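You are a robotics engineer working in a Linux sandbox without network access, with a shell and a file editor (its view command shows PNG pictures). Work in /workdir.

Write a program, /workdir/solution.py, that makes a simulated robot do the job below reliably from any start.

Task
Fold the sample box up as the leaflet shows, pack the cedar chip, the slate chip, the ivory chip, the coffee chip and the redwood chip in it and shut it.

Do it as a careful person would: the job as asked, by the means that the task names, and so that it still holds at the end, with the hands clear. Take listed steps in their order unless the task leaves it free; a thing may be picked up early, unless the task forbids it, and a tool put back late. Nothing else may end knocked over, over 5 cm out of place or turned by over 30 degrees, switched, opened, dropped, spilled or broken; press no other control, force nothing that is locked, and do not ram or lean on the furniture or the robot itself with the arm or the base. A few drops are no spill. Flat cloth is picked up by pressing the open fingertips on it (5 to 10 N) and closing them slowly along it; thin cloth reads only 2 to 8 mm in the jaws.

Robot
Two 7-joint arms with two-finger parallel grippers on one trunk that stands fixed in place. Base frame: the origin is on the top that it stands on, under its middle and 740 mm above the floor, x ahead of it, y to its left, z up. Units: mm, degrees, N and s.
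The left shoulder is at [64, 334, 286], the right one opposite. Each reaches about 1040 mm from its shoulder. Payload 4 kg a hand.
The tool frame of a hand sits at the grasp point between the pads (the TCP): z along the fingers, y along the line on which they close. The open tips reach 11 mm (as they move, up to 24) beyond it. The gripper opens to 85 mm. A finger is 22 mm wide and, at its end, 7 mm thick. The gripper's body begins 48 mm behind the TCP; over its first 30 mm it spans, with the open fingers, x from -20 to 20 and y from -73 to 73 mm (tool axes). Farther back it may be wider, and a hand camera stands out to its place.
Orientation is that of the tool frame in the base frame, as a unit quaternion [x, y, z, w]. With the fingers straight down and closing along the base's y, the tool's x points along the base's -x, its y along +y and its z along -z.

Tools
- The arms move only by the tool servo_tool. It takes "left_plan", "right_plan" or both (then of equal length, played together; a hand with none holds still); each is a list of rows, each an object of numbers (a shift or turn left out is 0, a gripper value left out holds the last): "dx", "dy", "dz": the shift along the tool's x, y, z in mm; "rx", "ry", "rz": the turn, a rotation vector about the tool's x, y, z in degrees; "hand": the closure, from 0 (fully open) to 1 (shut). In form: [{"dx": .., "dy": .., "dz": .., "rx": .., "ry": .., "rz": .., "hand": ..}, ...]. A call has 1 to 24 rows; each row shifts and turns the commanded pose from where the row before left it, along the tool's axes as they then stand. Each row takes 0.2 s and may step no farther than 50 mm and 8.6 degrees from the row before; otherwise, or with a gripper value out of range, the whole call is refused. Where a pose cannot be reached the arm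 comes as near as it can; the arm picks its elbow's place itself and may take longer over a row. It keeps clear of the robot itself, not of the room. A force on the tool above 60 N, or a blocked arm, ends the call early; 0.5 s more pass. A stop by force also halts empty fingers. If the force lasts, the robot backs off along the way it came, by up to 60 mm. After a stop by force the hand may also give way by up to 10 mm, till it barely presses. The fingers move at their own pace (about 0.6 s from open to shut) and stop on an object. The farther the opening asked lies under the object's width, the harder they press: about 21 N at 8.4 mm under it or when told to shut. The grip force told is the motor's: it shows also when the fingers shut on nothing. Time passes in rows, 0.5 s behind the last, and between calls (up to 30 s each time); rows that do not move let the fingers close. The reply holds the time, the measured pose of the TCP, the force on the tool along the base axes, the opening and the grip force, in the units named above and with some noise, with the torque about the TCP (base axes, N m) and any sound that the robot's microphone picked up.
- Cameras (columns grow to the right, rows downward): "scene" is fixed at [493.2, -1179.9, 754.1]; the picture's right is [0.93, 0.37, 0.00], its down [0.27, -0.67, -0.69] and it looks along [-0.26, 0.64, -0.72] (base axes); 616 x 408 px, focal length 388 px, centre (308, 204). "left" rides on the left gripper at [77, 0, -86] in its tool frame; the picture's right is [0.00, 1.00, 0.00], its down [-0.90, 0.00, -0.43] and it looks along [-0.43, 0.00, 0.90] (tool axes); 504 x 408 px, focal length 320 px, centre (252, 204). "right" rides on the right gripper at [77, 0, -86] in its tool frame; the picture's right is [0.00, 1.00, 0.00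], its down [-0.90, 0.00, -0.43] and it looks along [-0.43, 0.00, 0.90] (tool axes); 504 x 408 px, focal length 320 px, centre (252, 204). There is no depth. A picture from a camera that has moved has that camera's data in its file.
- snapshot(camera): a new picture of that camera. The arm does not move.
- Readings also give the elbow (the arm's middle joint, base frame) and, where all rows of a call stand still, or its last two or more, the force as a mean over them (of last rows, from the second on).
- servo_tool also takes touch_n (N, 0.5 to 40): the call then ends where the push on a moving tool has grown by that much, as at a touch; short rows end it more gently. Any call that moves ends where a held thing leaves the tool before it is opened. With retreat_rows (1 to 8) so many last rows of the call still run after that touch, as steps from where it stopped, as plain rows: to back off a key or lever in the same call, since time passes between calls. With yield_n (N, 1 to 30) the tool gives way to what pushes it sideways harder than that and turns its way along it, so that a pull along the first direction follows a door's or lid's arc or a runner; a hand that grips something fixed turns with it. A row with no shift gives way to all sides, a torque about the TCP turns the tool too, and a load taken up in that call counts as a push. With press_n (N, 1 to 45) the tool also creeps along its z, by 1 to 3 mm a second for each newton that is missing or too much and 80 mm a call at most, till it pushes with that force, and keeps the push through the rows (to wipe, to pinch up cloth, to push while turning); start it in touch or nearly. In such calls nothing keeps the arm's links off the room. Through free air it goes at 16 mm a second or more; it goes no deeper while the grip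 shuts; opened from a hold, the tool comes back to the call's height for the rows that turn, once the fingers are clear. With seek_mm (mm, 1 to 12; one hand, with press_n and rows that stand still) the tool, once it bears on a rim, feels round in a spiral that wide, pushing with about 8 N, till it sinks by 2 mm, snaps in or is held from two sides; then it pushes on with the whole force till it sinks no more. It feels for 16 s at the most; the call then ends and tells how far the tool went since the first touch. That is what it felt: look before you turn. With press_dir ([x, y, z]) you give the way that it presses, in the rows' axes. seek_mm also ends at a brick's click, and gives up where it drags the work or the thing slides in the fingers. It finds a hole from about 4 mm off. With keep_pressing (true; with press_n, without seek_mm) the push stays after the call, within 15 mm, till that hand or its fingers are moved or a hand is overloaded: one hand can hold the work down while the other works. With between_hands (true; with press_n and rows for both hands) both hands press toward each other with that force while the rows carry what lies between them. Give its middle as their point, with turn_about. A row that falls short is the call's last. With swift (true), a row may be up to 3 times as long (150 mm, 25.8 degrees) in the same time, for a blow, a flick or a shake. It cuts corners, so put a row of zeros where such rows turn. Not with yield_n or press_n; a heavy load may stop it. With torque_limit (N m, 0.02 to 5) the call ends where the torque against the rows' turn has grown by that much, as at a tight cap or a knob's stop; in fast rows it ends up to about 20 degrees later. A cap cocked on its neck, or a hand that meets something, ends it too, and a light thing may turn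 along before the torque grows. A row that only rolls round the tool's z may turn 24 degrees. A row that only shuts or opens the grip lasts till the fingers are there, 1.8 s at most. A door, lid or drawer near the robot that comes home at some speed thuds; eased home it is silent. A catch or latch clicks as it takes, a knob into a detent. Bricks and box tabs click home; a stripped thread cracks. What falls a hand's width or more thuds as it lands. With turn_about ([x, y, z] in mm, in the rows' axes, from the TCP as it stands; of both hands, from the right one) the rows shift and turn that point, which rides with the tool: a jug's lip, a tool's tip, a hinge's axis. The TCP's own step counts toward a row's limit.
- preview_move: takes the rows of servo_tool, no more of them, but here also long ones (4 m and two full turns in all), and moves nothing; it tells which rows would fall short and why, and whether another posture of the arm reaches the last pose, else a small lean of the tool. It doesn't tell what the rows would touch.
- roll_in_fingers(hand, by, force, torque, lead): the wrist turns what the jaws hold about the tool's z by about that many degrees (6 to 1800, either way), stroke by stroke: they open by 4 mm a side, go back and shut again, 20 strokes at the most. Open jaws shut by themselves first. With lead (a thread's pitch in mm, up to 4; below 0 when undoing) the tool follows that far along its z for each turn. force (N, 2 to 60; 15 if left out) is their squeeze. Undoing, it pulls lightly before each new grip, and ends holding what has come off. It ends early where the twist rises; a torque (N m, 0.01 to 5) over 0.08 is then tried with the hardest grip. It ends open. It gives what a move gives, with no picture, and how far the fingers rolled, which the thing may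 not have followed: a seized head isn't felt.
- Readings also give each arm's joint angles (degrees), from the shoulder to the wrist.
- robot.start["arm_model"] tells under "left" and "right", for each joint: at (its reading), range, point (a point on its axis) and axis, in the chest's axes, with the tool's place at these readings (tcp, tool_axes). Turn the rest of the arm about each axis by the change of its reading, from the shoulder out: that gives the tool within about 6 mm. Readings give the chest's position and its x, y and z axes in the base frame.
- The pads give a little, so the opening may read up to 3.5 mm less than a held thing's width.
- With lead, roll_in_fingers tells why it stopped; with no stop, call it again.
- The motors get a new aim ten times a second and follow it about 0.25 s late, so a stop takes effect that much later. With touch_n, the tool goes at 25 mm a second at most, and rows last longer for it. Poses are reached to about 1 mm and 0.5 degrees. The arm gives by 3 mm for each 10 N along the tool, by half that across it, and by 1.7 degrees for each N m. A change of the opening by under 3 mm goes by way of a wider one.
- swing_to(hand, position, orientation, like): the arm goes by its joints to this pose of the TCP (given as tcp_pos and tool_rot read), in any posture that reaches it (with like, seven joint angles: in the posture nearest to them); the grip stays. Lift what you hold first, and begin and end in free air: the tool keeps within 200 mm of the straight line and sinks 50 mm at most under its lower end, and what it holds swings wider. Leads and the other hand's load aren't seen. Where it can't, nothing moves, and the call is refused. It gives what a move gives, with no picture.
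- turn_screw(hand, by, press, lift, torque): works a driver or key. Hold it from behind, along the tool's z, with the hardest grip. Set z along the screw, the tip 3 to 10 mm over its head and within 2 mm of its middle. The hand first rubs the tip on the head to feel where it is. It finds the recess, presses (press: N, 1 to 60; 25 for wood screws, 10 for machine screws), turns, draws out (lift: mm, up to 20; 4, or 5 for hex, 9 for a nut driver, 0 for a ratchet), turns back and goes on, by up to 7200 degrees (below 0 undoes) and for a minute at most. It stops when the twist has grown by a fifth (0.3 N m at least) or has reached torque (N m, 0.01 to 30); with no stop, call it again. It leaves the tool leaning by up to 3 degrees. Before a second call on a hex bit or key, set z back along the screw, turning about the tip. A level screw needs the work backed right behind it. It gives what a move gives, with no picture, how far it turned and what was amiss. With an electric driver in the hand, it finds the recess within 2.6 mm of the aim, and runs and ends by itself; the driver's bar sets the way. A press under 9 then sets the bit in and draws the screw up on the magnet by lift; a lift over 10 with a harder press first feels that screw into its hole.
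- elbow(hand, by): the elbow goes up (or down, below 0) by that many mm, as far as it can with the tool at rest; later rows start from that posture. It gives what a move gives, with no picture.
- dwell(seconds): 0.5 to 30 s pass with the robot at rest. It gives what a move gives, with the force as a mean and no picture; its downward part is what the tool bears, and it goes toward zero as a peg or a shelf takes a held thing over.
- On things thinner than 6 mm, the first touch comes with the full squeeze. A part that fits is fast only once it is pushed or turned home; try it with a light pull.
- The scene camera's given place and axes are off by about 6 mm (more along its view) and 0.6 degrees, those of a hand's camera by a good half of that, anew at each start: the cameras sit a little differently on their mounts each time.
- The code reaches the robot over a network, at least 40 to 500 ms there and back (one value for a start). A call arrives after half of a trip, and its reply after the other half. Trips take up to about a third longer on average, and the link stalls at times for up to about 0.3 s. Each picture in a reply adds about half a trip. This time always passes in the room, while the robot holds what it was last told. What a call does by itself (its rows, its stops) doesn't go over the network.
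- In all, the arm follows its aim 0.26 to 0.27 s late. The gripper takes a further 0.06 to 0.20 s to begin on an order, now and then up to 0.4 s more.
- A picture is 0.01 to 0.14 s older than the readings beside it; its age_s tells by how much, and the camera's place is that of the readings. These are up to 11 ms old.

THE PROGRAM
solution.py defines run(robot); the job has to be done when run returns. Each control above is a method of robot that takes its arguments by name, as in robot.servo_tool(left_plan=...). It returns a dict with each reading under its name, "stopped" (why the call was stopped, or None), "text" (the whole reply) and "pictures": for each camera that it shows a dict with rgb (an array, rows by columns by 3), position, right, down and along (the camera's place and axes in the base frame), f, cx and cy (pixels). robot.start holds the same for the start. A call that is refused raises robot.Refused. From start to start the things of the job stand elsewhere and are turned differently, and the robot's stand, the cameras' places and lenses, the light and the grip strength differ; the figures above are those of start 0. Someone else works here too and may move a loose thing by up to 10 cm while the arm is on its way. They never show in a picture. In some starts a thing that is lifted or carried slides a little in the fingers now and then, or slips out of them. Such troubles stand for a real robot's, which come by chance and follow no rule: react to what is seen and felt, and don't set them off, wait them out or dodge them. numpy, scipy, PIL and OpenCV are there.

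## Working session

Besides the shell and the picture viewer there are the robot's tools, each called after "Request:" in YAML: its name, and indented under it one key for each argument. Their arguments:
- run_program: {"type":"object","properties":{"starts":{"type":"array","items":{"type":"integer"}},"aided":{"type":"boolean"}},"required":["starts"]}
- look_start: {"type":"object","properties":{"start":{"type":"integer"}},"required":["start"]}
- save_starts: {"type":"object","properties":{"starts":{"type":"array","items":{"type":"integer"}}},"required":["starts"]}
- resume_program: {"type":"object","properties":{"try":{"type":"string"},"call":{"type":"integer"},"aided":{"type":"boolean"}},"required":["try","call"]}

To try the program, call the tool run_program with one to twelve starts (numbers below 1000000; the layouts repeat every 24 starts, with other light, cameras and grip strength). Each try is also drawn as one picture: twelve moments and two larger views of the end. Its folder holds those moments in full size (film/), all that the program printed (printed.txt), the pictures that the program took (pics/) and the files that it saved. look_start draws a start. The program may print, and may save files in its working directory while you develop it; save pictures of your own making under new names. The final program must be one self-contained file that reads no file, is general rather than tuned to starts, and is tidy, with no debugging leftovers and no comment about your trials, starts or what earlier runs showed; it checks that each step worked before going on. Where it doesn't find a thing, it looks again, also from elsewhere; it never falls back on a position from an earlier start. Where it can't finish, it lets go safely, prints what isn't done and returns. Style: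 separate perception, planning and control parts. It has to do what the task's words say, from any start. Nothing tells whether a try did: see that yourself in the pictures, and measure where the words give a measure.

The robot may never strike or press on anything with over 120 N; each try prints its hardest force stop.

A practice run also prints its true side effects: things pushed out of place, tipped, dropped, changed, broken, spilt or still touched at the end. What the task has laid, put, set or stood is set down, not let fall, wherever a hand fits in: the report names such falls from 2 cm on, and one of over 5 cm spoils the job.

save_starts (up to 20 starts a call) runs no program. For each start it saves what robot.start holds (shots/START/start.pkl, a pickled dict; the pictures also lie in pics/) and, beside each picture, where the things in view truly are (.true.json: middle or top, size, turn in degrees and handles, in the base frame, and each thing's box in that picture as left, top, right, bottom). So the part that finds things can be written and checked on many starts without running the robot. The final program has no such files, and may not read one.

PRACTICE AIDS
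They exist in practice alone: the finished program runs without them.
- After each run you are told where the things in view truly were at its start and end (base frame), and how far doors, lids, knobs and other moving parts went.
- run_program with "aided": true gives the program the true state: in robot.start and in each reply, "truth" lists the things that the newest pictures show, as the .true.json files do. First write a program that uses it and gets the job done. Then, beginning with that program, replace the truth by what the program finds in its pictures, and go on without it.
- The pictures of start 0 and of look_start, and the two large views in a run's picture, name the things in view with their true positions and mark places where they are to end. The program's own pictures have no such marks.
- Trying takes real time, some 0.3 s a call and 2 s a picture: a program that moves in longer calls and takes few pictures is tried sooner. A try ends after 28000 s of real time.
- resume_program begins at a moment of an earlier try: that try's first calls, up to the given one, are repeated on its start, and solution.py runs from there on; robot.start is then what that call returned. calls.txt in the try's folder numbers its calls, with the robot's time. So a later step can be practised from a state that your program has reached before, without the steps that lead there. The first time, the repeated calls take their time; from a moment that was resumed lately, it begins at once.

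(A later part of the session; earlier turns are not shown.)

```bash
cd /workdir && for s in 0 8 13 21 23; do echo "== $s"; awk '/crease_lid/{f=1} f' runs/094_start$s/log.txt | grep -v "^   \[" | cut -c1-190 | head -22; done
```

```text
== 0
[632] crease_lid lid ('r', [0, 1, 0]) ('l', [0, 20, -1])
    -> F 3 2 | fw90 wt80 iw99 bw18 lid19 lf93 rs90 rfe90 rbe86 rlw59 ls90 lfe90 lbe86 llw59
[642] slide ('r', [-48, -24, 1]) [ 238.1 -242.   295.4]
    -> F 2 1 | fw90 wt80 iw99 bw44 lid19 lf93 rs90 rfe90 rbe87 rlw59 ls90 lfe90 lbe88 llw59
[666] tuck lid ('r', [1, -10, 1]) ('l', [-1, 10, 1])
  [673] STOP stopped in row 3 (left hand): the held thing left the tool; the commanded pose is now the measured one [[92.9, 33.8, 3.1, 106.7, 39.0, 32.2, 20.3], [-21.4, 22.4, 1.3, 132.6, -16
    -> F 4 4 | fw90 wt80 iw99 bw90 lid66 lf93 rs90 rfe90 rbe90 rlw88 ls90 lfe90 lbe90 llw88
[677] slide ('r', [48, -24, 1]) [ 317.1 -242.2  295.7]
Trying the lid again: the fingers missed the side
  [688] box shifted [ 13.8 -11.9] 1
  [688] SEE err [1.2 0.3] -0.4 {'lf': (80, 88), 'llw': (67, 88)}
  [694] SEE err [0.1 0.9] -0.3 {'llw': (67, 88)}
[694] close_lid lid ('l', [-30, -30, 1])
  [697] STOP stopped in row 4 (left hand): the held thing left the tool; the commanded pose is now the measured one [[92.9, 38.1, 6.1, 103.2, 51.3, 22.5, 111.7], [-59.9, 18.8, 0.4, 96.5, -0.
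    -> F 13 1 | fw90 wt81 iw98 bw86 lid80 lf89 rs91 rfe90 rbe90 rlw88 ls90 lfe90 lbe90 llw88
Trying the lid again: it stands at 79 degrees
  [716] SEE err [0.6 0.2] 0.4 {'rlw': (75, 88)}
[722] close_lid lid ('l', [-30, -30, 1])
  [725] STOP stopped in row 3 (left hand): the held thing left the tool; the commanded pose is now the measured one [[94.0, 39.3, 8.3, 104.7, 53.8, 19.6, 109.1], [-59.9, 18.8, 0.4, 96.5, -0.
  [742] SEE err [-0.1 -0. ] -0.3 {'rlw': (71, 88)}
    -> F 12 2 | fw90 wt81 iw98 bw90 lid91 lf93 rs90 rfe90 rbe90 rlw88 ls90 lfe90 lbe90 llw88
== 8
[733] crease_lid lid ('r', [0, 1, 0]) ('l', [0, 20, -1])
    -> F 3 4 | fw90 wt81 iw98 bw16 lid19 lf93 rs90 rfe90 rbe85 rlw60 ls90 lfe90 lbe92 llw60
[742] slide ('l', [0, 0, -1]) [ 243.5 -252.1  296.5]
    -> F 1 1 | fw90 wt81 iw98 bw45 lid19 lf93 rs90 rfe90 rbe85 rlw60 ls90 lfe90 lbe92 llw60
[761] tuck lid ('r', [1, 0, 1]) ('l', [-1, 10, 1])
  [768] STOP stopped in row 4 (left hand): the held thing left the tool; the commanded pose is now the measured one [[100.3, 35.3, 14.2, 104.5, 26.9, 30.8, 29.7], [-27.2, 19.3, 5.3, 136.0, -
    -> F 4 5 | fw90 wt81 iw98 bw90 lid66 lf93 rs90 rfe90 rbe90 rlw88 ls90 lfe90 lbe92 llw88
[772] slide ('r', [48, -24, 1]) [ 242.5 -170.2  297.1]
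Trying the lid again: the fingers missed the side
  [785] box shifted [ 14.3 -12.8] 1
  [785] SEE err [0.1 0.7] 0.1 {'lf': (80, 87), 'rlw': (71, 88), 'llw': (99, 88)}
[785] slide ('r', [48, -12, 1]) [ 255.1 -183.3  298.1]
Trying the lid again: the fingers missed the side
  [797] box shifted [ 13.5 -13.6] -0
  [797] SEE err [-0.8  0.5] -0.2 {'lf': (79, 87), 'rlw': (58, 89), 'llw': (79, 88)}
  [805] SEE err [-1.4  0.7] -0.2 {'rlw': (58, 89)}
[805] close_lid lid ('l', [0, 0, -1])
  [808] STOP stopped in row 4 (left hand): the held thing left the tool; the commanded pose is now the measured one [[79.7, 59.6, -1.4, 47.1, 10.9, 76.4, -21.4], [-104.0, 31.6, 3.0, 39.1, -1
  [820] SEE err [-0.7  0.8] -0.1 {'rlw': (61, 89)}
    -> F 14 1 | fw90 wt81 iw98 bw86 lid80 lf87 rs91 rfe90 rbe89 rlw89 ls90 lfe90 lbe92 llw88
Trying the lid again: it stands at 80 degrees
  [823] SEE err [-0.3  0.2] -0.1 {'lf': (80, 87), 'rlw': (76, 89), 'llw': (81, 88)}
== 13
[606] crease_lid lid ('r', [0, 1, 0]) ('l', [0, 20, 1])
    -> F 1 2 | fw90 wt80 iw99 bw45 lid19 lf96 rs90 rfe90 rbe88 rlw61 ls90 lfe90 lbe86 llw60
[616] slide ('r', [-48, -24, 1]) [ 262.  -275.8  292.1]
    -> F 1 1 | fw90 wt80 iw99 bw44 lid19 lf96 rs90 rfe90 rbe88 rlw61 ls90 lfe90 lbe86 llw60
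[636] tuck lid ('r', [1, 0, 1]) ('l', [-1, 10, 1])
  [643] STOP stopped in row 4 (right hand): the held thing left the tool; the commanded pose is now the measured one [[91.3, 35.7, 6.2, 102.6, 32.8, 30.6, 32.4], [-32.2, 20.6, 4.7, 133.5, -2
    -> F 4 4 | fw90 wt80 iw99 bw90 lid67 lf95 rs90 rfe90 rbe90 rlw88 ls90 lfe90 lbe90 llw88
[648] slide ('r', [48, -24, 1]) [ 259.  -195.   292.3]
Trying the lid again: the fingers missed the side
  [658] SEE err [-1.9  1.5] 0.5 {'lf': (69, 94), 'llw': (95, 88)}
== 21
[612] crease_lid lid ('r', [0, 1, 0]) ('l', [0, 20, 1])
    -> F 4 4 | fw89 wt83 iw96 bw24 lid20 lf96 rs90 rfe90 rbe85 rlw60 ls90 lfe90 lbe87 llw60
[624] slide ('r', [-48, -24, 1]) [ 253.3 -312.9  282.1]
    -> F 1 8 | fw89 wt83 iw96 bw44 lid19 lf96 rs90 rfe90 rbe87 rlw60 ls90 lfe90 lbe88 llw60
[643] tuck lid ('r', [1, 0, 1]) ('l', [-1, -30, 1])
    -> F 5 5 | fw89 wt83 iw96 bw90 lid67 lf96 rs90 rfe90 rbe90 rlw88 ls90 lfe90 lbe90 llw88
[659] slide ('r', [48, -24, 1]) [ 293.2 -274.3  281.4]
Trying the lid again: the fingers missed the side
  [669] box shifted [3.8 3.7] 4
  [669] SEE err [-0.2  0.2] -0.3 {'lf': (81, 96), 'llw': (95, 88)}
== 23
[652] crease_lid lid ('r', [0, 1, 10]) ('l', [0, 10, 1])
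    -> F 1 3 | fw90 wt80 iw99 bw24 lid19 lf95 rs90 rfe90 rbe85 rlw60 ls90 lfe90 lbe86 llw60
[661] slide ('l', [0, 0, -1]) [ 273.3 -283.8  292. ]
    -> F 1 1 | fw90 wt80 iw99 bw44 lid19 lf95 rs90 rfe90 rbe85 rlw60 ls90 lfe90 lbe86 llw60
[683] tuck lid ('r', [1, 0, 1]) ('l', [-1, 10, 1])
    -> F 6 5 | fw90 wt80 iw99 bw90 lid66 lf95 rs90 rfe90 rbe90 rlw87 ls90 lfe90 lbe90 llw88
[695] slide ('r', [48, -24, 1]) [ 269.2 -201.7  291.9]
Trying the lid again: the fingers missed the side
  [705] box shifted [3.3 3.9] 4
  [705] SEE err [-1.4 -0. ] 0.3 {'lf': (68, 94), 'rlw': (67, 88)}
```

```bash
cd /workdir && cat src/c_plan.py | sed -n 1,330p
```

```text
# ======================================================================================
# Planning
# ======================================================================================
# A pose is (position of the TCP, orientation, opening); a body is (centres, radii) of spheres;
# a block is (middle, axes, half sizes).

HANDS = ("left", "right")
UPPER_ARM, FOREARM, WRIST = 420.8, 314.3, 309.5
OPEN = 85.3
HAND_RADII = np.r_[np.repeat([9, 11, 16, 16, 16, 21, 26], 2), 41, 41, 41, 41, 47, 50, 27, 26]
FINGERTIPS = 4
LINKS = slice(len(HAND_RADII), None)


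def other(hand):
    return HANDS[1 - HANDS.index(hand)]


def fingers(tip, rot, width=0.0):
    """The pose that puts the point between the fingertips at `tip`."""
    return tip - rot[:, 2] * tip_reach(width), rot, width


def shifted(pose, shift):
    return pose[0] + shift, *pose[1:]


def lifted(pose, height):
    return shifted(pose, UP * height)


def opened(pose, width):
    return pose[0], pose[1], width


def stack(poses):
    return tuple(np.array(part) for part in zip(*poses))


def hand_spheres(p, rot, width):
    """Centres of the spheres that cover a hand, beginning with the fingertips."""
    width = np.asarray(width, float)
    y, tip, k = width / 2, tip_reach(width), width / OPEN
    finger = [(0, y + 4, tip - 9), (0, y + 6, tip - 26), (0, y + 18, tip - 49), (0, 36 + 26 * k, -42 - 13 * k),
              (0, 47 + 10 * k, -60 - 20 * k), (0, 18, -68), (58, 18, -152)]
    own = [(x, sign * y, z) for x, y, z in finger for sign in (1, -1)]
    own += [(0, 0, z) for z in (-120, -155, -190, -225, -265, -WRIST)] + [(-43, 0, -103), (80, 0, -100)]
    own = np.stack([value + 0 * width for centre in own for value in centre], -1).reshape(*width.shape, -1, 3)
    return p[..., None, :] + own @ np.swapaxes(rot, -1, -2)


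def block_gap(centres, radii, blocks, reach=30.0):
    """Least gap between spheres (..., sphere, xyz) and blocks; gaps beyond `reach` are not told apart."""
    radii = np.broadcast_to(radii, centres.shape[:-1])
    gaps = np.full(radii.shape, reach)
    low = centres[..., 2] - radii < reach + max((middle[2] + abs(axes[2]) @ half for middle, axes, half in blocks), default=0)
    near, least = centres[low], np.inf
    for middle, axes, half in blocks:
        outside = np.maximum(abs((near - middle) @ axes) - half, 0)
        least = np.minimum(least, np.einsum("ij,ij->i", outside, outside))
    gaps[low] = np.minimum(np.sqrt(least) - radii[low], reach)
    return gaps.min(-1)


def body_gap(centres, radii, body):
    """Least gap between spheres (..., sphere, xyz) and a body."""
    flat = centres.reshape(-1, 3)
    squared = dot(flat, flat)[:, None] + dot(body[0], body[0]) - 2 * flat @ body[0].T
    gaps = (np.sqrt(np.maximum(squared, 0)) - body[1]).min(1)
    return (gaps.reshape(centres.shape[:-1]) - radii).min(-1)


def hand_margin(centres, plates, touching):
    """Clearance of a hand from the table and the card; with `touching` the fingertips are left out."""
    part = slice(FINGERTIPS * touching, len(HAND_RADII))
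    centres, radii = centres[..., part, :], HAND_RADII[part]
    return 3 * np.minimum((centres[..., 2] - radii).min(-1) - 5, block_gap(centres, radii, plates) - 10 * (not touching))


def key_poses(poses, count):
    """Indices of the path's ends and of those of its poses that differ most."""
    shapes = hand_spheres(*stack(poses))
    apart, picks = np.linalg.norm(shapes[:, None] - shapes, axis=-1).max(-1), {0, len(poses) - 1}
    while len(picks) < min(count, len(poses)):
        picks.add(int(np.where(np.isin(range(len(poses)), list(picks)), -1, apart[list(picks)].min(0)).argmax()))
    return sorted(picks)


class Arm:
    """Reach and shape of one arm with its elbow up, for many tool poses at once."""

    def __init__(self, start, hand):
        model, chest = start["arm_model"][hand], np.array(start["chest position"])
        self.points, self.axes, self.zero = chest + model["point"], unit(model["axis"]), np.array(model["at"])
        self.tcp, self.tool = chest + model["tcp"], np.array(model["tool_axes"]).T
        self.shoulder = np.array([*self.points[0, :2], self.points[1, 2]])
        self.foot = self.shoulder * [1, 1, 0]
        rot, picture = Rotation.from_quat(start[hand + "_tool_rot"]).as_matrix(), start["pictures"][hand]
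        self.lens, self.gaze = (np.array(picture["position"]) - start[hand + "_tcp_pos"]) @ rot, picture["along"] @ rot

    def forward(self, joints):
        """Tool pose, Jacobian (m, rad) and elbow at these joint angles."""
        turns = Rotation.from_rotvec(self.axes * (joints - self.zero)[:, None], degrees=True).as_matrix()
        rot, shift, axes, points = np.eye(3), np.zeros(3), [], []
        for own, axis, point in zip(turns, self.axes, self.points):
            axes.append(rot @ axis)
            points.append(rot @ point + shift)
            rot, shift = rot @ own, shift + rot @ (point - own @ point)
        p = rot @ self.tcp + shift
        return p, rot @ self.tool, np.hstack([np.cross(axes, p - points) / 1000, axes]).T, points[3]

    def follow(self, joints, pose):
        """The joint angles and elbow with which the servo, moving the joints least, gets to a near pose."""
        for share in (0.5, 1.0, 1.0):
            p, rot, jacobian, _ = self.forward(joints)
            error = np.r_[(pose[0] - p) / 1000, Rotation.from_matrix(pose[1] @ rot.T).as_rotvec()] * share
            joints = joints + np.degrees(jacobian.T @ np.linalg.solve(jacobian @ jacobian.T + 1e-4 * np.eye(6), error))
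        return joints, self.forward(joints)[3]

    def joints(self, pose):
        """The joint angles of the elbow-up posture."""
        elbow, wrist, (twist, bend, roll) = self.posture(*pose[:2])
        upper, fore, sign = unit(elbow - self.shoulder), unit(wrist - elbow), self.axes[0, 2]
        azimuth = bearing(wrist - self.shoulder)
        return np.array([sign * azimuth, np.degrees(np.arcsin(upper @ heading(azimuth))), 0,
                         np.degrees(np.arccos(upper @ fore)), -sign * twist, bend, -sign * roll])

    def posture(self, p, rot):
        """Elbow, wrist and the wrist's three joint angles."""
        z = rot[..., 2]
        wrist = p - WRIST * z
        span = np.linalg.norm(wrist - self.shoulder, axis=-1, keepdims=True)
        u = (wrist - self.shoulder) / span
        across = unit(np.cross(UP, u))
        along = np.minimum((UPPER_ARM ** 2 - FOREARM ** 2 + span ** 2) / (2 * span), UPPER_ARM)
        elbow = self.shoulder + along * u + np.sqrt(UPPER_ARM ** 2 - along ** 2) * np.cross(u, across)
        fore = unit(wrist - elbow)
        bend_axis = unit(np.cross(fore, z))
        zero = np.cross(z, bend_axis)
        twist = np.arctan2(dot(np.cross(across, bend_axis), fore), dot(across, bend_axis))
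        bend = np.arccos(np.clip(dot(fore, z), -1, 1))
        roll = np.arctan2(dot(np.cross(zero, rot[..., 0]), z), dot(zero, rot[..., 0]))
        return elbow, wrist, np.degrees([twist, bend, roll])

    def slack(self, p, rot):
        """How far each pose is from the arm's limits, in mm or half degrees; below 0 it is out of reach."""
        _, wrist, (twist, bend, roll) = self.posture(p, rot)
        arm = wrist - self.shoulder
        span = np.linalg.norm(arm, axis=-1)
        return np.min([span - 262, 718 - span, np.hypot(arm[..., 0], arm[..., 1]) - 150,
                       2 * (140 - abs(twist)), bend - 18, 2 * (113 - bend), 2 * (168 - abs(roll)),
                       2 * (165 - abs(bearing(arm)))], axis=0)

    def spheres(self, p, rot, width, elbow=None):
        """Centres (..., sphere, xyz) and radii of the spheres that cover the hand and the arm."""
        elbow, wrist = self.posture(p, rot)[0] if elbow is None else elbow, p - WRIST * rot[..., 2]
        links = [wrist + (elbow - wrist) * t for t in (0.2, 0.4, 0.6, 0.8, 1.0)]
        links += [elbow + (self.shoulder - elbow) * t for t in (0.2, 0.4, 0.6)]
        return (np.concatenate([hand_spheres(p, rot, width), np.stack(links, -2)], -2),
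                np.r_[HAND_RADII, 52, 55, 58, 62, 68, 66, 62, 58])

    def column(self):
        return np.array([self.foot + UP * z for z in np.arange(20, 341, 40)]), np.full(9, 55.0)

    def encode(self, pose):
        """Coordinates in which a straight line between two reachable poses stays reachable."""
        p, rot = pose[:2]
        _, wrist, (_, _, roll) = self.posture(p, rot)
        arm = wrist - self.shoulder
        z = turn(UP, -bearing(arm)) @ rot[:, 2]
        lean = unit(z[:2]) * np.degrees(np.arccos(np.clip(-z[2], -1, 1)))
        return np.array([bearing(arm), np.hypot(*arm[:2]), p[2], *lean, roll])

    def decode(self, q):
        azimuth, radius, height, lean, roll = q[:, 0], q[:, 1], q[:, 2], q[:, 3:5], q[:, 5]
        tilt = np.linalg.norm(lean, axis=1)
        swing = Rotation.from_rotvec(np.outer(azimuth, UP), degrees=True)
        z = swing.apply(np.column_stack([unit(lean) * sind(tilt)[:, None], -cosd(tilt)]))
        p = self.foot + swing.apply(np.outer(radius, [1, 0, 0])) + WRIST * z
        p[:, 2] = height
        x = unit(np.cross(swing.apply([0, 1, 0]), z))
        rot = np.stack([x, np.cross(z, x), z], -1)
        extra = roll - self.posture(p, rot)[2][2]
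        return p, rot @ Rotation.from_rotvec(np.outer(extra, UP), degrees=True).as_matrix()


class Room:
    """The distance to the things that stand round the work, on a grid.

    Without a leaflet nothing is known, and the arms are kept high; without `clutter` all the table may be taken.
    A wall is assumed behind the leaflet, and other furniture with things on it past the table's ends.
    """

    LOW, HIGH, CELL = np.array([-700, -1300, -20]), np.array([1100, 1300, 900]), 20.0
    UNKNOWN_HEIGHT = 300.0

    def __init__(self, feet, leaflet=None, table=None, clutter=None):
        grid = lattice(self.LOW, self.HIGH, self.CELL)
        ground, z = grid[:, :, :1, :2], grid[..., 2]

        def upright(apart, height):
            return np.where(apart > 0, np.hypot(apart, np.maximum(z - height, 0)), np.maximum(apart, z - height))

        bases = [upright(np.linalg.norm(ground - foot[:2], axis=-1) - np.interp(z, [200, 250], [47, 62]), 335) for foot in feet]
        pole = np.hypot(grid[..., 0] + 0.29 * np.maximum(z - 110, 0), grid[..., 1]) - np.interp(z, [110, 900], [18, 60])
        bracket = np.linalg.norm(np.maximum(abs(grid - [-22, 0, 98]) - [92, 26, 12], 0), axis=-1)
        gaps = [upright(np.linalg.norm(ground, axis=-1) - 48, 88), pole, bracket]
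        if leaflet is None:
            gaps.append(z - self.UNKNOWN_HEIGHT)
        else:
            faces = ConvexHull(leaflet.corners()).equations
            gaps.append((grid @ faces[:, :3].T + faces[:, 3]).max(-1) - 12)
            back = np.argmax(table.normals @ leaflet.axes[:2, 1])
            wall = min(table.reaches[back], (leaflet.corners()[:, :2] @ table.normals[back]).max() + 30)
            beyond = np.roll(ground @ table.normals.T - table.reaches, -back, -1)
            past_end = np.maximum(beyond[..., 1], beyond[..., 3])
            gaps += [wall - grid[..., :2] @ table.normals[back], upright(90 - past_end, 120),
                     upright(np.maximum(-10 - past_end, -beyond[..., 2]), 10)]
            if clutter is None:
                gaps.append(z - CLUTTER_HEIGHT)
            elif len(clutter):
                gaps.append(np.minimum(KDTree(clutter).query(grid, distance_upper_bound=150)[0], 150) - 10)
        self.table, self.field = table, np.min(gaps + bases, axis=0).astype(np.float32)
        self.flat_field = np.min(gaps + [np.maximum(base, 8) for base in bases], axis=0).astype(np.float32)

    def gap(self, points, card=False):
        """The distance to the nearest thing; `card` that lies flat just passes under the arms' bases."""
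        cells = np.moveaxis((points - self.LOW) / self.CELL, -1, 0)
        gaps = ndimage.map_coordinates(self.field, cells, order=1, mode="nearest")
        if card:
            flat = (points[..., 2] < CARD + 1) & (gaps < 8)
            gaps[flat] = ndimage.map_coordinates(self.flat_field, cells[:, flat], order=1, mode="nearest")
        return gaps


class Part:
    """The variants in which one hand can do its part of a step, as key poses in the box's frame.

    `path(box, *variant)` gives the stretches of poses, `cost` rates a variant, `footing` names a point that must
    be over the table, and `avoid` lists (state of the box, panels) that the hand has to keep off.
    With `allowed`, only those variants are kept, and none at all if none keeps off the panels.
    `errand` holds, for each variant, spheres in the room that the hand fills on its way, and that the box must leave free.
    """

    errand = None

    def __init__(self, shape, path, variants, cost, avoid=(), footing=None, keys=9, panel=None, allowed=None):
        variants, self.panel = list(variants), panel
        paths = [[pose for stretch in path(shape, *variant) for pose in stretch] for variant in variants]
        picks = key_poses(paths[0], keys)
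        p, rot, width = stack([stack([poses[k] for k in picks]) for poses in paths])
        self.path, self.plates = path, [plate for state, panels in avoid for plate in state.plates(panels)]
        margin = hand_margin(hand_spheres(p, rot, width), self.plates, True).min(1)
        keep = np.flatnonzero(margin >= min(margin.max(), 0) if allowed is None else allowed & (margin >= -3))
        self.variants, self.poses = np.array(variants, float)[keep], (p[keep], rot[keep], width[keep])
        self.costs = np.array([cost(*variant) for variant in self.variants]) + 0.5 * np.maximum(12 - margin[keep], 0)
        self.footing = level(np.reshape([footing(*variant) if footing else (0, 0) for variant in self.variants], (-1, 2)))


class Step:
    """What one or two hands do to the box, the states it goes through, and where it needs the table."""

    def __init__(self, parts, states=(), footing=((0, 0),), together=None, hands=HANDS):
        self.parts, self.footing, self.together, self.hands = parts, level(np.array(footing, float)), together, hands
        self.swept = np.concatenate([state.edge_points() for state in states]) if states else None
        self.plates = [plate for state in states for plate in state.plates()]


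class Share:
    """One hand's chosen variant of a part."""

    def __init__(self, hand, part, index):
        self.hand, self.part, self.index, self.variant = hand, part, index, part.variants[index]

    def path(self, box):
        return self.part.path(box, *self.variant)

    def poses(self, box):
        return [pose for stretch in self.path(box) for pose in stretch]


def placed_blocks(box, blocks):
    return [(box.origin + box.axes @ middle, box.axes @ axes, half) for middle, axes, half in blocks]


class Planner:
    """Picks poses, paths and places for the box that the arms reach without touching anything unasked."""

    def __init__(self, start):
        self.arms = {hand: Arm(start, hand) for hand in HANDS}
        self.feet = [arm.foot for arm in self.arms.values()]
        self.room, self.chips = Room(self.feet), []
        self.rng = np.random.default_rng(0)

    @contextlib.contextmanager
    def only(self, chips):
        """Plans for a while as if there were no other chips."""
        everything, self.chips = self.chips, list(chips)
        try:
            yield
        finally:
            self.chips = everything

    def body(self, hand, poses):
        centres, radii = self.arms[hand].spheres(*stack(poses))
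        return centres.reshape(-1, 3), np.tile(radii, len(poses))

    def arm_margin(self, hand, poses, blocks, body=None):
        """The least of reach and clearances from the room, blocks and a body; below 0 a pose is not usable."""
        arm = self.arms[hand]
        centres, radii = arm.spheres(*poses)
        margins = [arm.slack(*poses[:2]), (self.room.gap(centres) - radii).min(-1) - 10, 2 * block_gap(centres, radii, blocks)]
        return np.min(margins + ([body_gap(centres, radii, body) - 15] if body else []), axis=0)

    def margin(self, hand, poses, plates, body=None, touching=False):
        """As arm_margin, with the chips as blocks and the table and the card's plates besides."""
        centres, radii = self.arms[hand].spheres(*poses)
        return np.min([self.arm_margin(hand, poses, [chip.block for chip in self.chips], body),
                       hand_margin(centres, plates, touching), block_gap(centres[..., LINKS, :], radii[LINKS], plates) - 10], axis=0)

    # ---- free moves ------------------------------------------------------------------

    def route(self, hand, start, goal, plates, body, load=0.0):
        """Poses along a free path between two poses in free air, for a hand whose load, of some radius, stays over the table."""
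        arm, width, scale = self.arms[hand], max(start[2], goal[2]), np.array([7, 1, 1, 5, 5, 4])
        ends = np.array([arm.encode(start), arm.encode(goal)])

        def margin(q):
```

```bash
cd /workdir && cat src/c_plan.py | sed -n 330,600p
```

```text
        def margin(q):
            p, rot = arm.decode(q)
            margins = [self.margin(hand, (p, rot, width), plates, body), self.room.gap(p) - load, block_gap(p[:, None], load, plates)]
            return np.min(margins + ([self.room.table.depth(p) - load] if load else []), axis=0)

        def line(u, v):
            return np.linspace(u, v, int(np.linalg.norm((v - u) * scale) / 25) + 2)[1:]

        def along(stops):
            return np.concatenate([line(u, v) for u, v in itertools.pairwise(stops)])

        def detours():
            yield ends
            for height in (150, 220, 300, 380):
                yield [ends[0], *np.where(np.arange(6) == 2, np.maximum(ends, height), ends), ends[1]]
            share, spread = np.clip(self.rng.uniform(-0.5, 1.5, (3000, 1)), 0, 1), self.rng.uniform(0.1, 1, (3000, 1))
            nodes = ends[0] + share * (ends[1] - ends[0]) + self.rng.normal(size=(3000, 6)) * spread * [30, 130, 130, 20, 20, 40]
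            nodes[:, 2] = ends[:, 2].min() + abs(nodes[:, 2] - ends[:, 2].min())
            nodes = np.concatenate([ends, nodes[margin(nodes) >= need + 4]])
            lengths, neighbours = KDTree(nodes * scale).query(nodes * scale, min(25, len(nodes)))
            graph = np.zeros((len(nodes), len(nodes)), np.float32)
            np.put_along_axis(graph, neighbours, lengths + 60, 1)
            graph = sparse.csr_matrix(np.maximum(graph, graph.T))
            for _ in range(150):
                previous, chain = dijkstra(graph, indices=1, return_predecessors=True)[1], [0]
                while previous[chain[-1]] >= 0:
                    chain.append(previous[chain[-1]])
                if chain[-1] != 1:
                    return
                yield nodes[chain]
                for u, v in itertools.pairwise(chain):
                    if margin(line(nodes[u], nodes[v])).min() < need:
                        graph[u, v] = graph[v, u] = np.inf

        need = min(0.0, margin(ends).min() - 3)
        for q in map(along, detours()):
            if margin(q).min() >= need:
                return [(*pose, goal[2]) for pose in zip(*arm.decode(q))][:-1] + [goal]
        raise Trouble(f"no free path for the {hand} hand")

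    def waiting_poses(self, hand, now, plates, body):
        """Poses on its own side in which an idle hand is well out of the way, nearest first."""
        arm = self.arms[hand]
        q = np.array([(azimuth * np.sign(arm.foot[1]), radius, height, 0, 0, 0) for azimuth in range(-30, 121, 15)
                      for radius in (320, 420, 520) for height in (240, 340, 440)], float)
        p, rot = arm.decode(q)
        margin = np.minimum(self.margin(hand, (p, rot, now[2]), plates), body_gap(*arm.spheres(p, rot, now[2]), body) - 50)
        costs = np.linalg.norm(p - now[0], axis=1) + 15 * np.maximum(25 - margin, 0)
        return [(p[k], rot[k], now[2]) for k in np.argsort(costs) if margin[k] > -25]

    def lookouts(self, hand, target, way, distance, width, plates):
        """(Cost, pose) from which the hand's camera sees the target about along `way`, best first."""
        arm = self.arms[hand]
        rot = np.array([turn(heading(azimuth), lean) @ tool_frame(-UP, heading(roll)) for roll in range(0, 360, 20)
                        for lean, azimuth in [(0, 0), *itertools.product((15, 30, 45), range(0, 360, 30))]] * 3)
        distances = np.repeat([distance, distance + 70, distance + 150], len(rot) // 3)
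        gaze = rot @ unit(arm.gaze + [0.08, 0, 0])
        p = target - gaze * distances[:, None] - rot @ arm.lens
        margin = self.margin(hand, (p, rot, width), plates)
        costs = (np.degrees(np.arccos(np.clip(gaze @ unit(way), -1, 1))) + 40 * (1 + rot[:, 2, 2])
                 + 0.12 * (distances - distance) + np.maximum(20 - margin, 0))
        return [(costs[k], (p[k], rot[k], width)) for k in np.argsort(costs) if margin[k] >= 5]

    def survey_spots(self, box):
        """Points spread over the table round the blank, in the order of a short tour."""
        table = self.room.table
        spots = lattice((-960, -960), (960, 960), 40).reshape(-1, 2) @ turn(UP, table.yaw)[:2, :2].T + box.origin[:2]
        spots = level(spots[(table.depth(spots) > 110) & (np.linalg.norm(spots - box.origin[:2], axis=1) < 700)])
        spots, tour = spots[self.room.gap(spots + UP * 200) > 35], [box.point([0, 200, 0]), box.origin]
        while len(spots := spots[np.linalg.norm(spots[:, None] - np.array(tour), axis=-1).min(1) > 235]):
            tour.append(spots[np.argmin(np.linalg.norm(spots - tour[-1], axis=1))])
        return tour[2:]

    def picks(self, hand, chip, plates):
        """For each grip with which the hand can take the chip or set it down, the least cost and the turn for it."""
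        variants, ways = list(itertools.product(CHIP_GRIPS, (0, 180))), {}
        with self.only(neighbour for neighbour in self.chips if neighbour is not chip):
            margins = np.min([self.margin(hand, stack([chip_pose(chip, *variant, height) for variant in variants]),
                                          plates, touching=True) for height in (5, 45, HOVER)], axis=0)
        for (grip, turned), margin in zip(variants, margins):
            if margin >= 0:
                ways[grip] = min(ways.get(grip, (np.inf, 0)), (abs(np.array(grip)) @ [0.3, 0.4, 8] + max(12 - margin, 0), turned))
        return ways

    def store(self, chip, plates, busy):
        """The hand, grip, new place and turn with which to set a chip aside, away from the `busy` points."""
        spots = level(lattice(chip.centre[:2] - 640, chip.centre[:2] + 640, 40).reshape(-1, 2), CHIP[2] / 2)
        taken = np.array([known.centre for known in self.chips])
        apart = KDTree(busy).query(spots)[0]
        free = ((self.room.table.depth(spots) > 70) & (self.room.gap(spots) > 75) & (apart > 75)
                & (KDTree(taken).query(spots)[0] > 105) & (block_gap(spots[:, None], 50.0, plates) > 25))
        costs = 0.03 * np.linalg.norm(spots - chip.centre, axis=1) - 0.1 * np.minimum(apart, 220)
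        picks, choices = {hand: self.picks(hand, chip, plates) for hand in HANDS}, []
        for cost, spot in sorted(zip(costs[free], spots[free]), key=lambda entry: entry[0])[:30]:
            for there in (Chip(spot, yaw) for yaw in (0, 60, 120)):
                sets = {hand: self.picks(hand, there, plates) for hand in HANDS}
                later = sum(min([way[0] for way in ways.values()] + [25]) for ways in sets.values()) / 2
                choices += [(cost + later + picks[hand][grip][0] + sets[hand][grip][0], hand, grip, there, sets[hand][grip][1])
                            for hand in HANDS for grip in picks[hand].keys() & sets[hand].keys()]
        if not choices:
            raise Trouble("there is no place to set a chip aside")
        return min(choices, key=lambda choice: choice[0])[1:]

    # ---- steps on the box ------------------------------------------------------------

    def usable(self, hand, part, box, most):
        """Indices, costs and spheres of the variants of a part that the hand can do where the box lies."""
        arm = self.arms[hand]
        index = np.flatnonzero(self.room.table.depth(box.origin + part.footing @ box.axes.T) >= 25)
        for keys in (-1, slice(None)):
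            p, rot = box.origin + part.poses[0][index, keys] @ box.axes.T, box.axes @ part.poses[1][index, keys]
            reached = (arm.slack(p, rot) >= 0).reshape(len(index), -1 if len(index) else 1).all(1)
            index, p, rot = index[reached], p[reached], rot[reached]
        some = np.unique(np.linspace(0, len(index) - 1, min(len(index), most)).astype(int))
        index, poses = index[some], (p[some], rot[some], part.poses[2][index[some]])
        if not len(index):
            return index, index, None
        centres, radii = arm.spheres(*poses)
        margin = np.minimum(self.arm_margin(hand, poses, [chip.block for chip in self.chips]),
                            block_gap(centres[..., LINKS, :], radii[LINKS], placed_blocks(box, part.plates)) - 8).min(1)
        if part.errand is not None:
            margin = np.minimum(margin, hand_margin(part.errand[index], placed_blocks(box, part.plates), False).min(1))
        costs = part.costs[index] + 1.5 * np.maximum(16 - margin, 0)
        order = [k for k in np.argsort(costs) if margin[k] >= 0]
        return index[order], costs[order], (centres[order], radii)

    def box_gap(self, points):
        """Least gap between points of the card (..., point, xyz) and the room or a chip."""
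        return np.minimum(self.room.gap(points, True).min(-1), block_gap(points, 0.0, [chip.block for chip in self.chips]))

    def assign(self, step, box, bound=np.inf):
        """The cost and the hands' shares of the best way to do a step where the box lies, if under `bound`."""
        room = self.room.table.depth(box.origin + step.footing @ box.axes.T).min()
        if room >= 0 and step.swept is not None:
            room = min(room, self.box_gap(box.origin + step.swept @ box.axes.T) - 4)
        best, extra = (bound, None), 1.5 * max(12 - room, 0)
        for hand in step.hands if room >= 0 else ():
            index, costs, spheres = self.usable(hand, step.parts[0], box, 150)
            if not len(index) or costs[0] + extra >= best[0]:
                continue
            if len(step.parts) == 1:
                best = costs[0] + extra, [Share(hand, step.parts[0], index[0])]
                continue
            helps, help_costs, help_spheres = self.usable(other(hand), step.parts[1], box, 400)
            for k in range(min(len(index), 14) if len(helps) else 0):
                first = Share(hand, step.parts[0], index[k])
                totals = extra + costs[k] + help_costs
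                if step.together:
                    totals = totals + step.together(first.variant, step.parts[1].variants[helps].T)
                tried = [j for j in np.argsort(totals) if totals[j] < best[0]]
                tried = tried[::len(tried) // 40 + 1]
                if tried:
                    body = spheres[0][k].reshape(-1, 3), np.tile(spheres[1], len(spheres[0][k]))
                    gaps = body_gap(help_spheres[0][tried], help_spheres[1], body).min(1)
                    totals = np.where(gaps >= 16, totals[tried] + np.maximum(26 - gaps, 0), np.inf)
                    if totals.min() < best[0]:
                        best = totals.min(), [first, Share(other(hand), step.parts[1], helps[tried[totals.argmin()]])]
        return best


class Moves:
    """The places to which the box can be slid, holding it in the ways that some parts offer."""

    TWIST, REGRIP = 10.0, 200.0

    def __init__(self, planner, box, parts, turning):
        self.planner, self.box, self.stride = planner, box, 40.0 if turning else 20.0
        shape = box.moved(0, 0, 0)
        self.points, self.balance = shape.edge_points(), np.array([shape.balance_point(), (0, 0, 0)])
        offsets = self.stride * np.arange(-14, 15)
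        twists = self.TWIST * np.arange(360 // self.TWIST if turning else 1)
        grid = np.stack(np.meshgrid(offsets, offsets, twists, indexing="ij"), -1) + [*box.origin[:2], box.yaw]
        start = (14, 14, 0)
        gone = np.linalg.norm(wrap(grid - grid[start], np.array([1e6, 1e6, 360])) * [1, 1, 3], axis=-1)
        floor = np.minimum(4.0, self.room(grid[start][None])[0] - 3 + 0.2 * np.maximum(gone - self.stride, 0))
        fits = self.support(grid) >= floor
        fits[fits] = self.room(grid[fits]) >= floor[fits]
        number = np.where(fits, np.cumsum(fits).reshape(fits.shape) - 1, -1)
        self.places, self.start = grid[fits], number[start]
        self.grips = [Share(hand, part, index) for hand in HANDS for part in parts for index in range(len(part.costs))]

        links = [(number[:-1], number[1:], self.stride), (number[:, :-1], number[:, 1:], self.stride),
                 (number, np.roll(number, 1, 2), 2.5 * self.TWIST)]
        a, b, length = np.concatenate([np.stack([u, v, 0 * u + cost], -1)[(u >= 0) & (v >= 0)] for u, v, cost in links]).T
        a, b, count, edges = a.astype(int), b.astype(int), len(self.places), []
        cramped = np.maximum(14 - self.room(self.places), 0)
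        for layer, grip in enumerate(self.grips, 1):
            margin = self.reach(grip, self.places)
            held, both = np.flatnonzero(margin >= 0), (margin[a] >= 0) & (margin[b] >= 0)
            strain = 0.5 * cramped + 0.15 * np.maximum(12 - margin, 0)
            edges.append((a[both] + layer * count, b[both] + layer * count, (length * (1 + strain[a] + strain[b]))[both]))
            edges.append((held, held + layer * count, (self.REGRIP / 2 + 4 * grip.part.costs[grip.index] + 30 * strain)[held]))
        tails, heads, weights = map(np.concatenate, zip(*edges))
        graph = sparse.csr_matrix((weights, (tails, heads)), shape=[(len(self.grips) + 1) * count] * 2)
        costs, self.previous = dijkstra(graph, directed=False, indices=self.start, return_predecessors=True)
        self.costs = costs[:count] / 50

    @staticmethod
    def frames(places):
        cos, sin, zero = cosd(places[..., 2]), sind(places[..., 2]), 0 * places[..., 2]
        axes = np.stack([cos, -sin, zero, sin, cos, zero, zero, zero, zero + 1], -1).reshape(*zero.shape, 3, 3)
        return level(places[..., :2])[..., None, :], axes

    def support(self, places):
        """How much farther the box could go towards the table's edge without tipping."""
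        origin, axes = self.frames(places)
        return self.planner.room.table.depth(origin + self.balance @ np.swapaxes(axes, -1, -2)).min(-1) - 28

    def room(self, places):
        origin, axes = self.frames(places)
        return np.minimum(self.support(places), self.planner.box_gap(origin + self.points @ np.swapaxes(axes, -1, -2)))

    def reach(self, grip, places):
        origin, axes = self.frames(places)
        p, rot, width = (part[grip.index] for part in grip.part.poses)
        p, rot = origin + p @ np.swapaxes(axes, -1, -2), axes[:, None] @ rot
        margin = self.planner.arms[grip.hand].slack(p, rot).min(1)
        ok = margin >= 0
        chips = [chip.block for chip in self.planner.chips]
        margin[ok] = self.planner.arm_margin(grip.hand, (p[ok], rot[ok], width), chips).min(1)
        return margin

    def best_place(self, steps, bound, patience=200):
        """The least cost under `bound` of one of the steps and the way there, and the place for it or None."""
        found, since = None, 0
        strides = np.round((self.places - self.places[self.start]) / [self.stride, self.stride, self.TWIST]).astype(int)
        coarse = (strides.sum(1) % 2 == 0) & (strides[:, 2] % 2 == 0)
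        for group in (coarse, ~coarse):
            for place in sorted(np.flatnonzero(group & np.isfinite(self.costs)), key=self.costs.__getitem__):
                if self.costs[place] >= bound or since > patience:
                    break
                for step in steps:
                    cost, shares = self.planner.assign(step, self.box.moved(*self.places[place]), bound - self.costs[place])
                    if shares:
                        bound, found = cost + self.costs[place], place
                since += found is not None
            if np.isfinite(bound):
                break
        return bound, found

    def legs(self, place):
        """The grips and, for each, the places (x, y, yaw) through which it takes the box to a place."""
        nodes = [place]
        while nodes[-1] != self.start:
            nodes.append(self.previous[nodes[-1]])
        legs = []
        for layer, run in itertools.groupby(nodes[::-1], lambda node: node // len(self.places)):
            if layer:
                places = self.places[np.array(list(run)) % len(self.places)]
                places[:, 2] = np.unwrap(places[:, 2], period=360)
                legs.append((self.grips[layer - 1], self.straightened(self.grips[layer - 1], places)))
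        return legs

    def straightened(self, grip, places):
        """Closely spaced places along a path with its corners cut where that costs no clearance."""
        def line(u, v):
            return np.linspace(u, v, int(np.linalg.norm((v - u) * [1, 1, 3]) / 20) + 2)

        path, at = [places[:1]], 0
        while at < len(places) - 1:
            for to in range(len(places) - 1, at, -1):
                cut, around = line(places[at], places[to]), places[at:to + 1]
                if to == at + 1 or (self.room(cut).min() >= min(self.room(around).min(), 14) - 2
                                    and self.reach(grip, cut).min() >= min(self.reach(grip, around).min(), 12) - 2):
                    break
            path.append(cut[1:])
            at = to
        return np.concatenate(path)
```

```bash
cd /workdir && for s in 0 1 3 8 13 18 21 23; do echo "== $s"; grep -A3 -E "tilt back" runs/094_start$s/log.txt | cut -c1-170 | grep -v "^--" | grep -E "tilt|->|Trying" | head -12; done
```

```text
== 0
[346] tilt back wall ('r', [-1, 30, -1])
    -> F 1 4 | fw90 wt80 iw99 bw5 rs90 rfe90 rbe86 ls90 lfe90 lbe79
Trying the back wall again: it stands at 3 degrees
[374] tilt back wall ('r', [-1, 30, -1])
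    -> F 2 5 | fw90 wt80 iw99 bw20 rs90 rfe90 rbe86 ls90 lfe90 lbe86
    -> F 1 2 | fw90 wt80 iw99 bw19 lf64 rs90 rfe90 rbe86 ls90 lfe90 lbe86
== 1
[426] tilt back wall ('r', [-1, 30, -1])
    -> F 1 4 | fw90 wt80 iw99 bw26 rs90 rfe90 rbe87 ls90 lfe90 lbe86
    -> F 1 2 | fw90 wt80 iw99 bw25 lf64 rs90 rfe90 rbe86 ls90 lfe90 lbe85
== 3
[424] tilt back wall ('r', [-1, 30, -1])
    -> F 2 12 | fw90 wt81 iw98 bw20 rs89 rfe90 rbe82 ls91 lfe90 lbe86
    -> F 1 2 | fw90 wt81 iw98 bw20 lf57 rs89 rfe90 rbe82 ls91 lfe90 lbe86
== 8
[342] tilt back wall ('r', [1, 30, -1])
    -> F 2 4 | fw90 wt80 iw99 lid-2 rs90 rfe90 rbe76 ls90 lfe90 lbe92
Trying the back wall again: it stands at 0 degrees
[370] tilt back wall ('r', [1, 30, 1])
    -> F 1 3 | fw90 wt80 iw99 bw4 rs90 rfe90 rbe78 ls90 lfe90 lbe92
Trying the back wall again: it stands at 3 degrees
[394] tilt back wall ('r', [1, 20, -1])
    -> F 2 9 | fw90 wt80 iw99 bw9 rs90 rfe90 rbe82 ls90 lfe90 lbe92
Trying the back wall again: it stands at 8 degrees
[419] tilt back wall ('r', [1, 10, -1])
    -> F 1 4 | fw90 wt80 iw99 bw18 rs90 rfe90 rbe85 ls90 lfe90 lbe92
    -> F 1 2 | fw90 wt80 iw99 bw18 rs90 rfe90 rbe85 ls90 lfe90 lbe92
== 13
[352] tilt back wall ('r', [-1, 30, -1])
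    -> F 2 6 | fw90 wt80 iw99 bw27 rs90 rfe90 rbe88 ls90 lfe90 lbe85
    -> F 1 2 | fw90 wt80 iw99 bw25 lf56 rs90 rfe90 rbe87 ls90 lfe90 lbe84
== 18
[382] tilt back wall ('r', [-1, 30, -1])
    -> F 2 4 | fw90 wt80 iw99 bw6 rs90 rfe90 rbe84 ls90 lfe90 lbe74
Trying the back wall again: it stands at 4 degrees
[408] tilt back wall ('r', [-1, 30, 1])
    -> F 1 4 | fw90 wt80 iw99 bw6 rs90 rfe90 rbe84 ls90 lfe90 lbe77
Trying the back wall again: it stands at 11 degrees
[432] tilt back wall ('r', [-1, 40, 1])
    -> F 1 3 | fw90 wt80 iw99 bw7 rs90 rfe90 rbe84 ls90 lfe90 lbe81
Trying the back wall again: it stands at 12 degrees
[460] tilt back wall ('r', [-1, 10, -1])
    -> F 1 4 | fw90 wt80 iw99 bw19 rs90 rfe90 rbe84 ls90 lfe90 lbe81
    -> F 1 1 | fw90 wt80 iw99 bw19 lf65 rs90 rfe90 rbe84 ls90 lfe90 lbe81
== 21
[378] tilt back wall ('r', [-1, 30, -1])
    -> F 2 4 | fw89 wt83 iw96 bw26 rs89 rfe90 rbe86 ls90 lfe90 lbe88
    -> F 2 2 | fw89 wt83 iw96 bw25 lf59 rs89 rfe90 rbe85 ls90 lfe90 lbe87
== 23
[394] tilt back wall ('r', [-1, 30, -1])
    -> F 1 6 | fw90 wt80 iw99 bw27 rs90 rfe87 rbe86 ls91 lfe90 lbe86
    -> F 1 1 | fw90 wt80 iw99 bw24 rs90 rfe87 rbe86 rlw61 ls91 lfe90 lbe86
```

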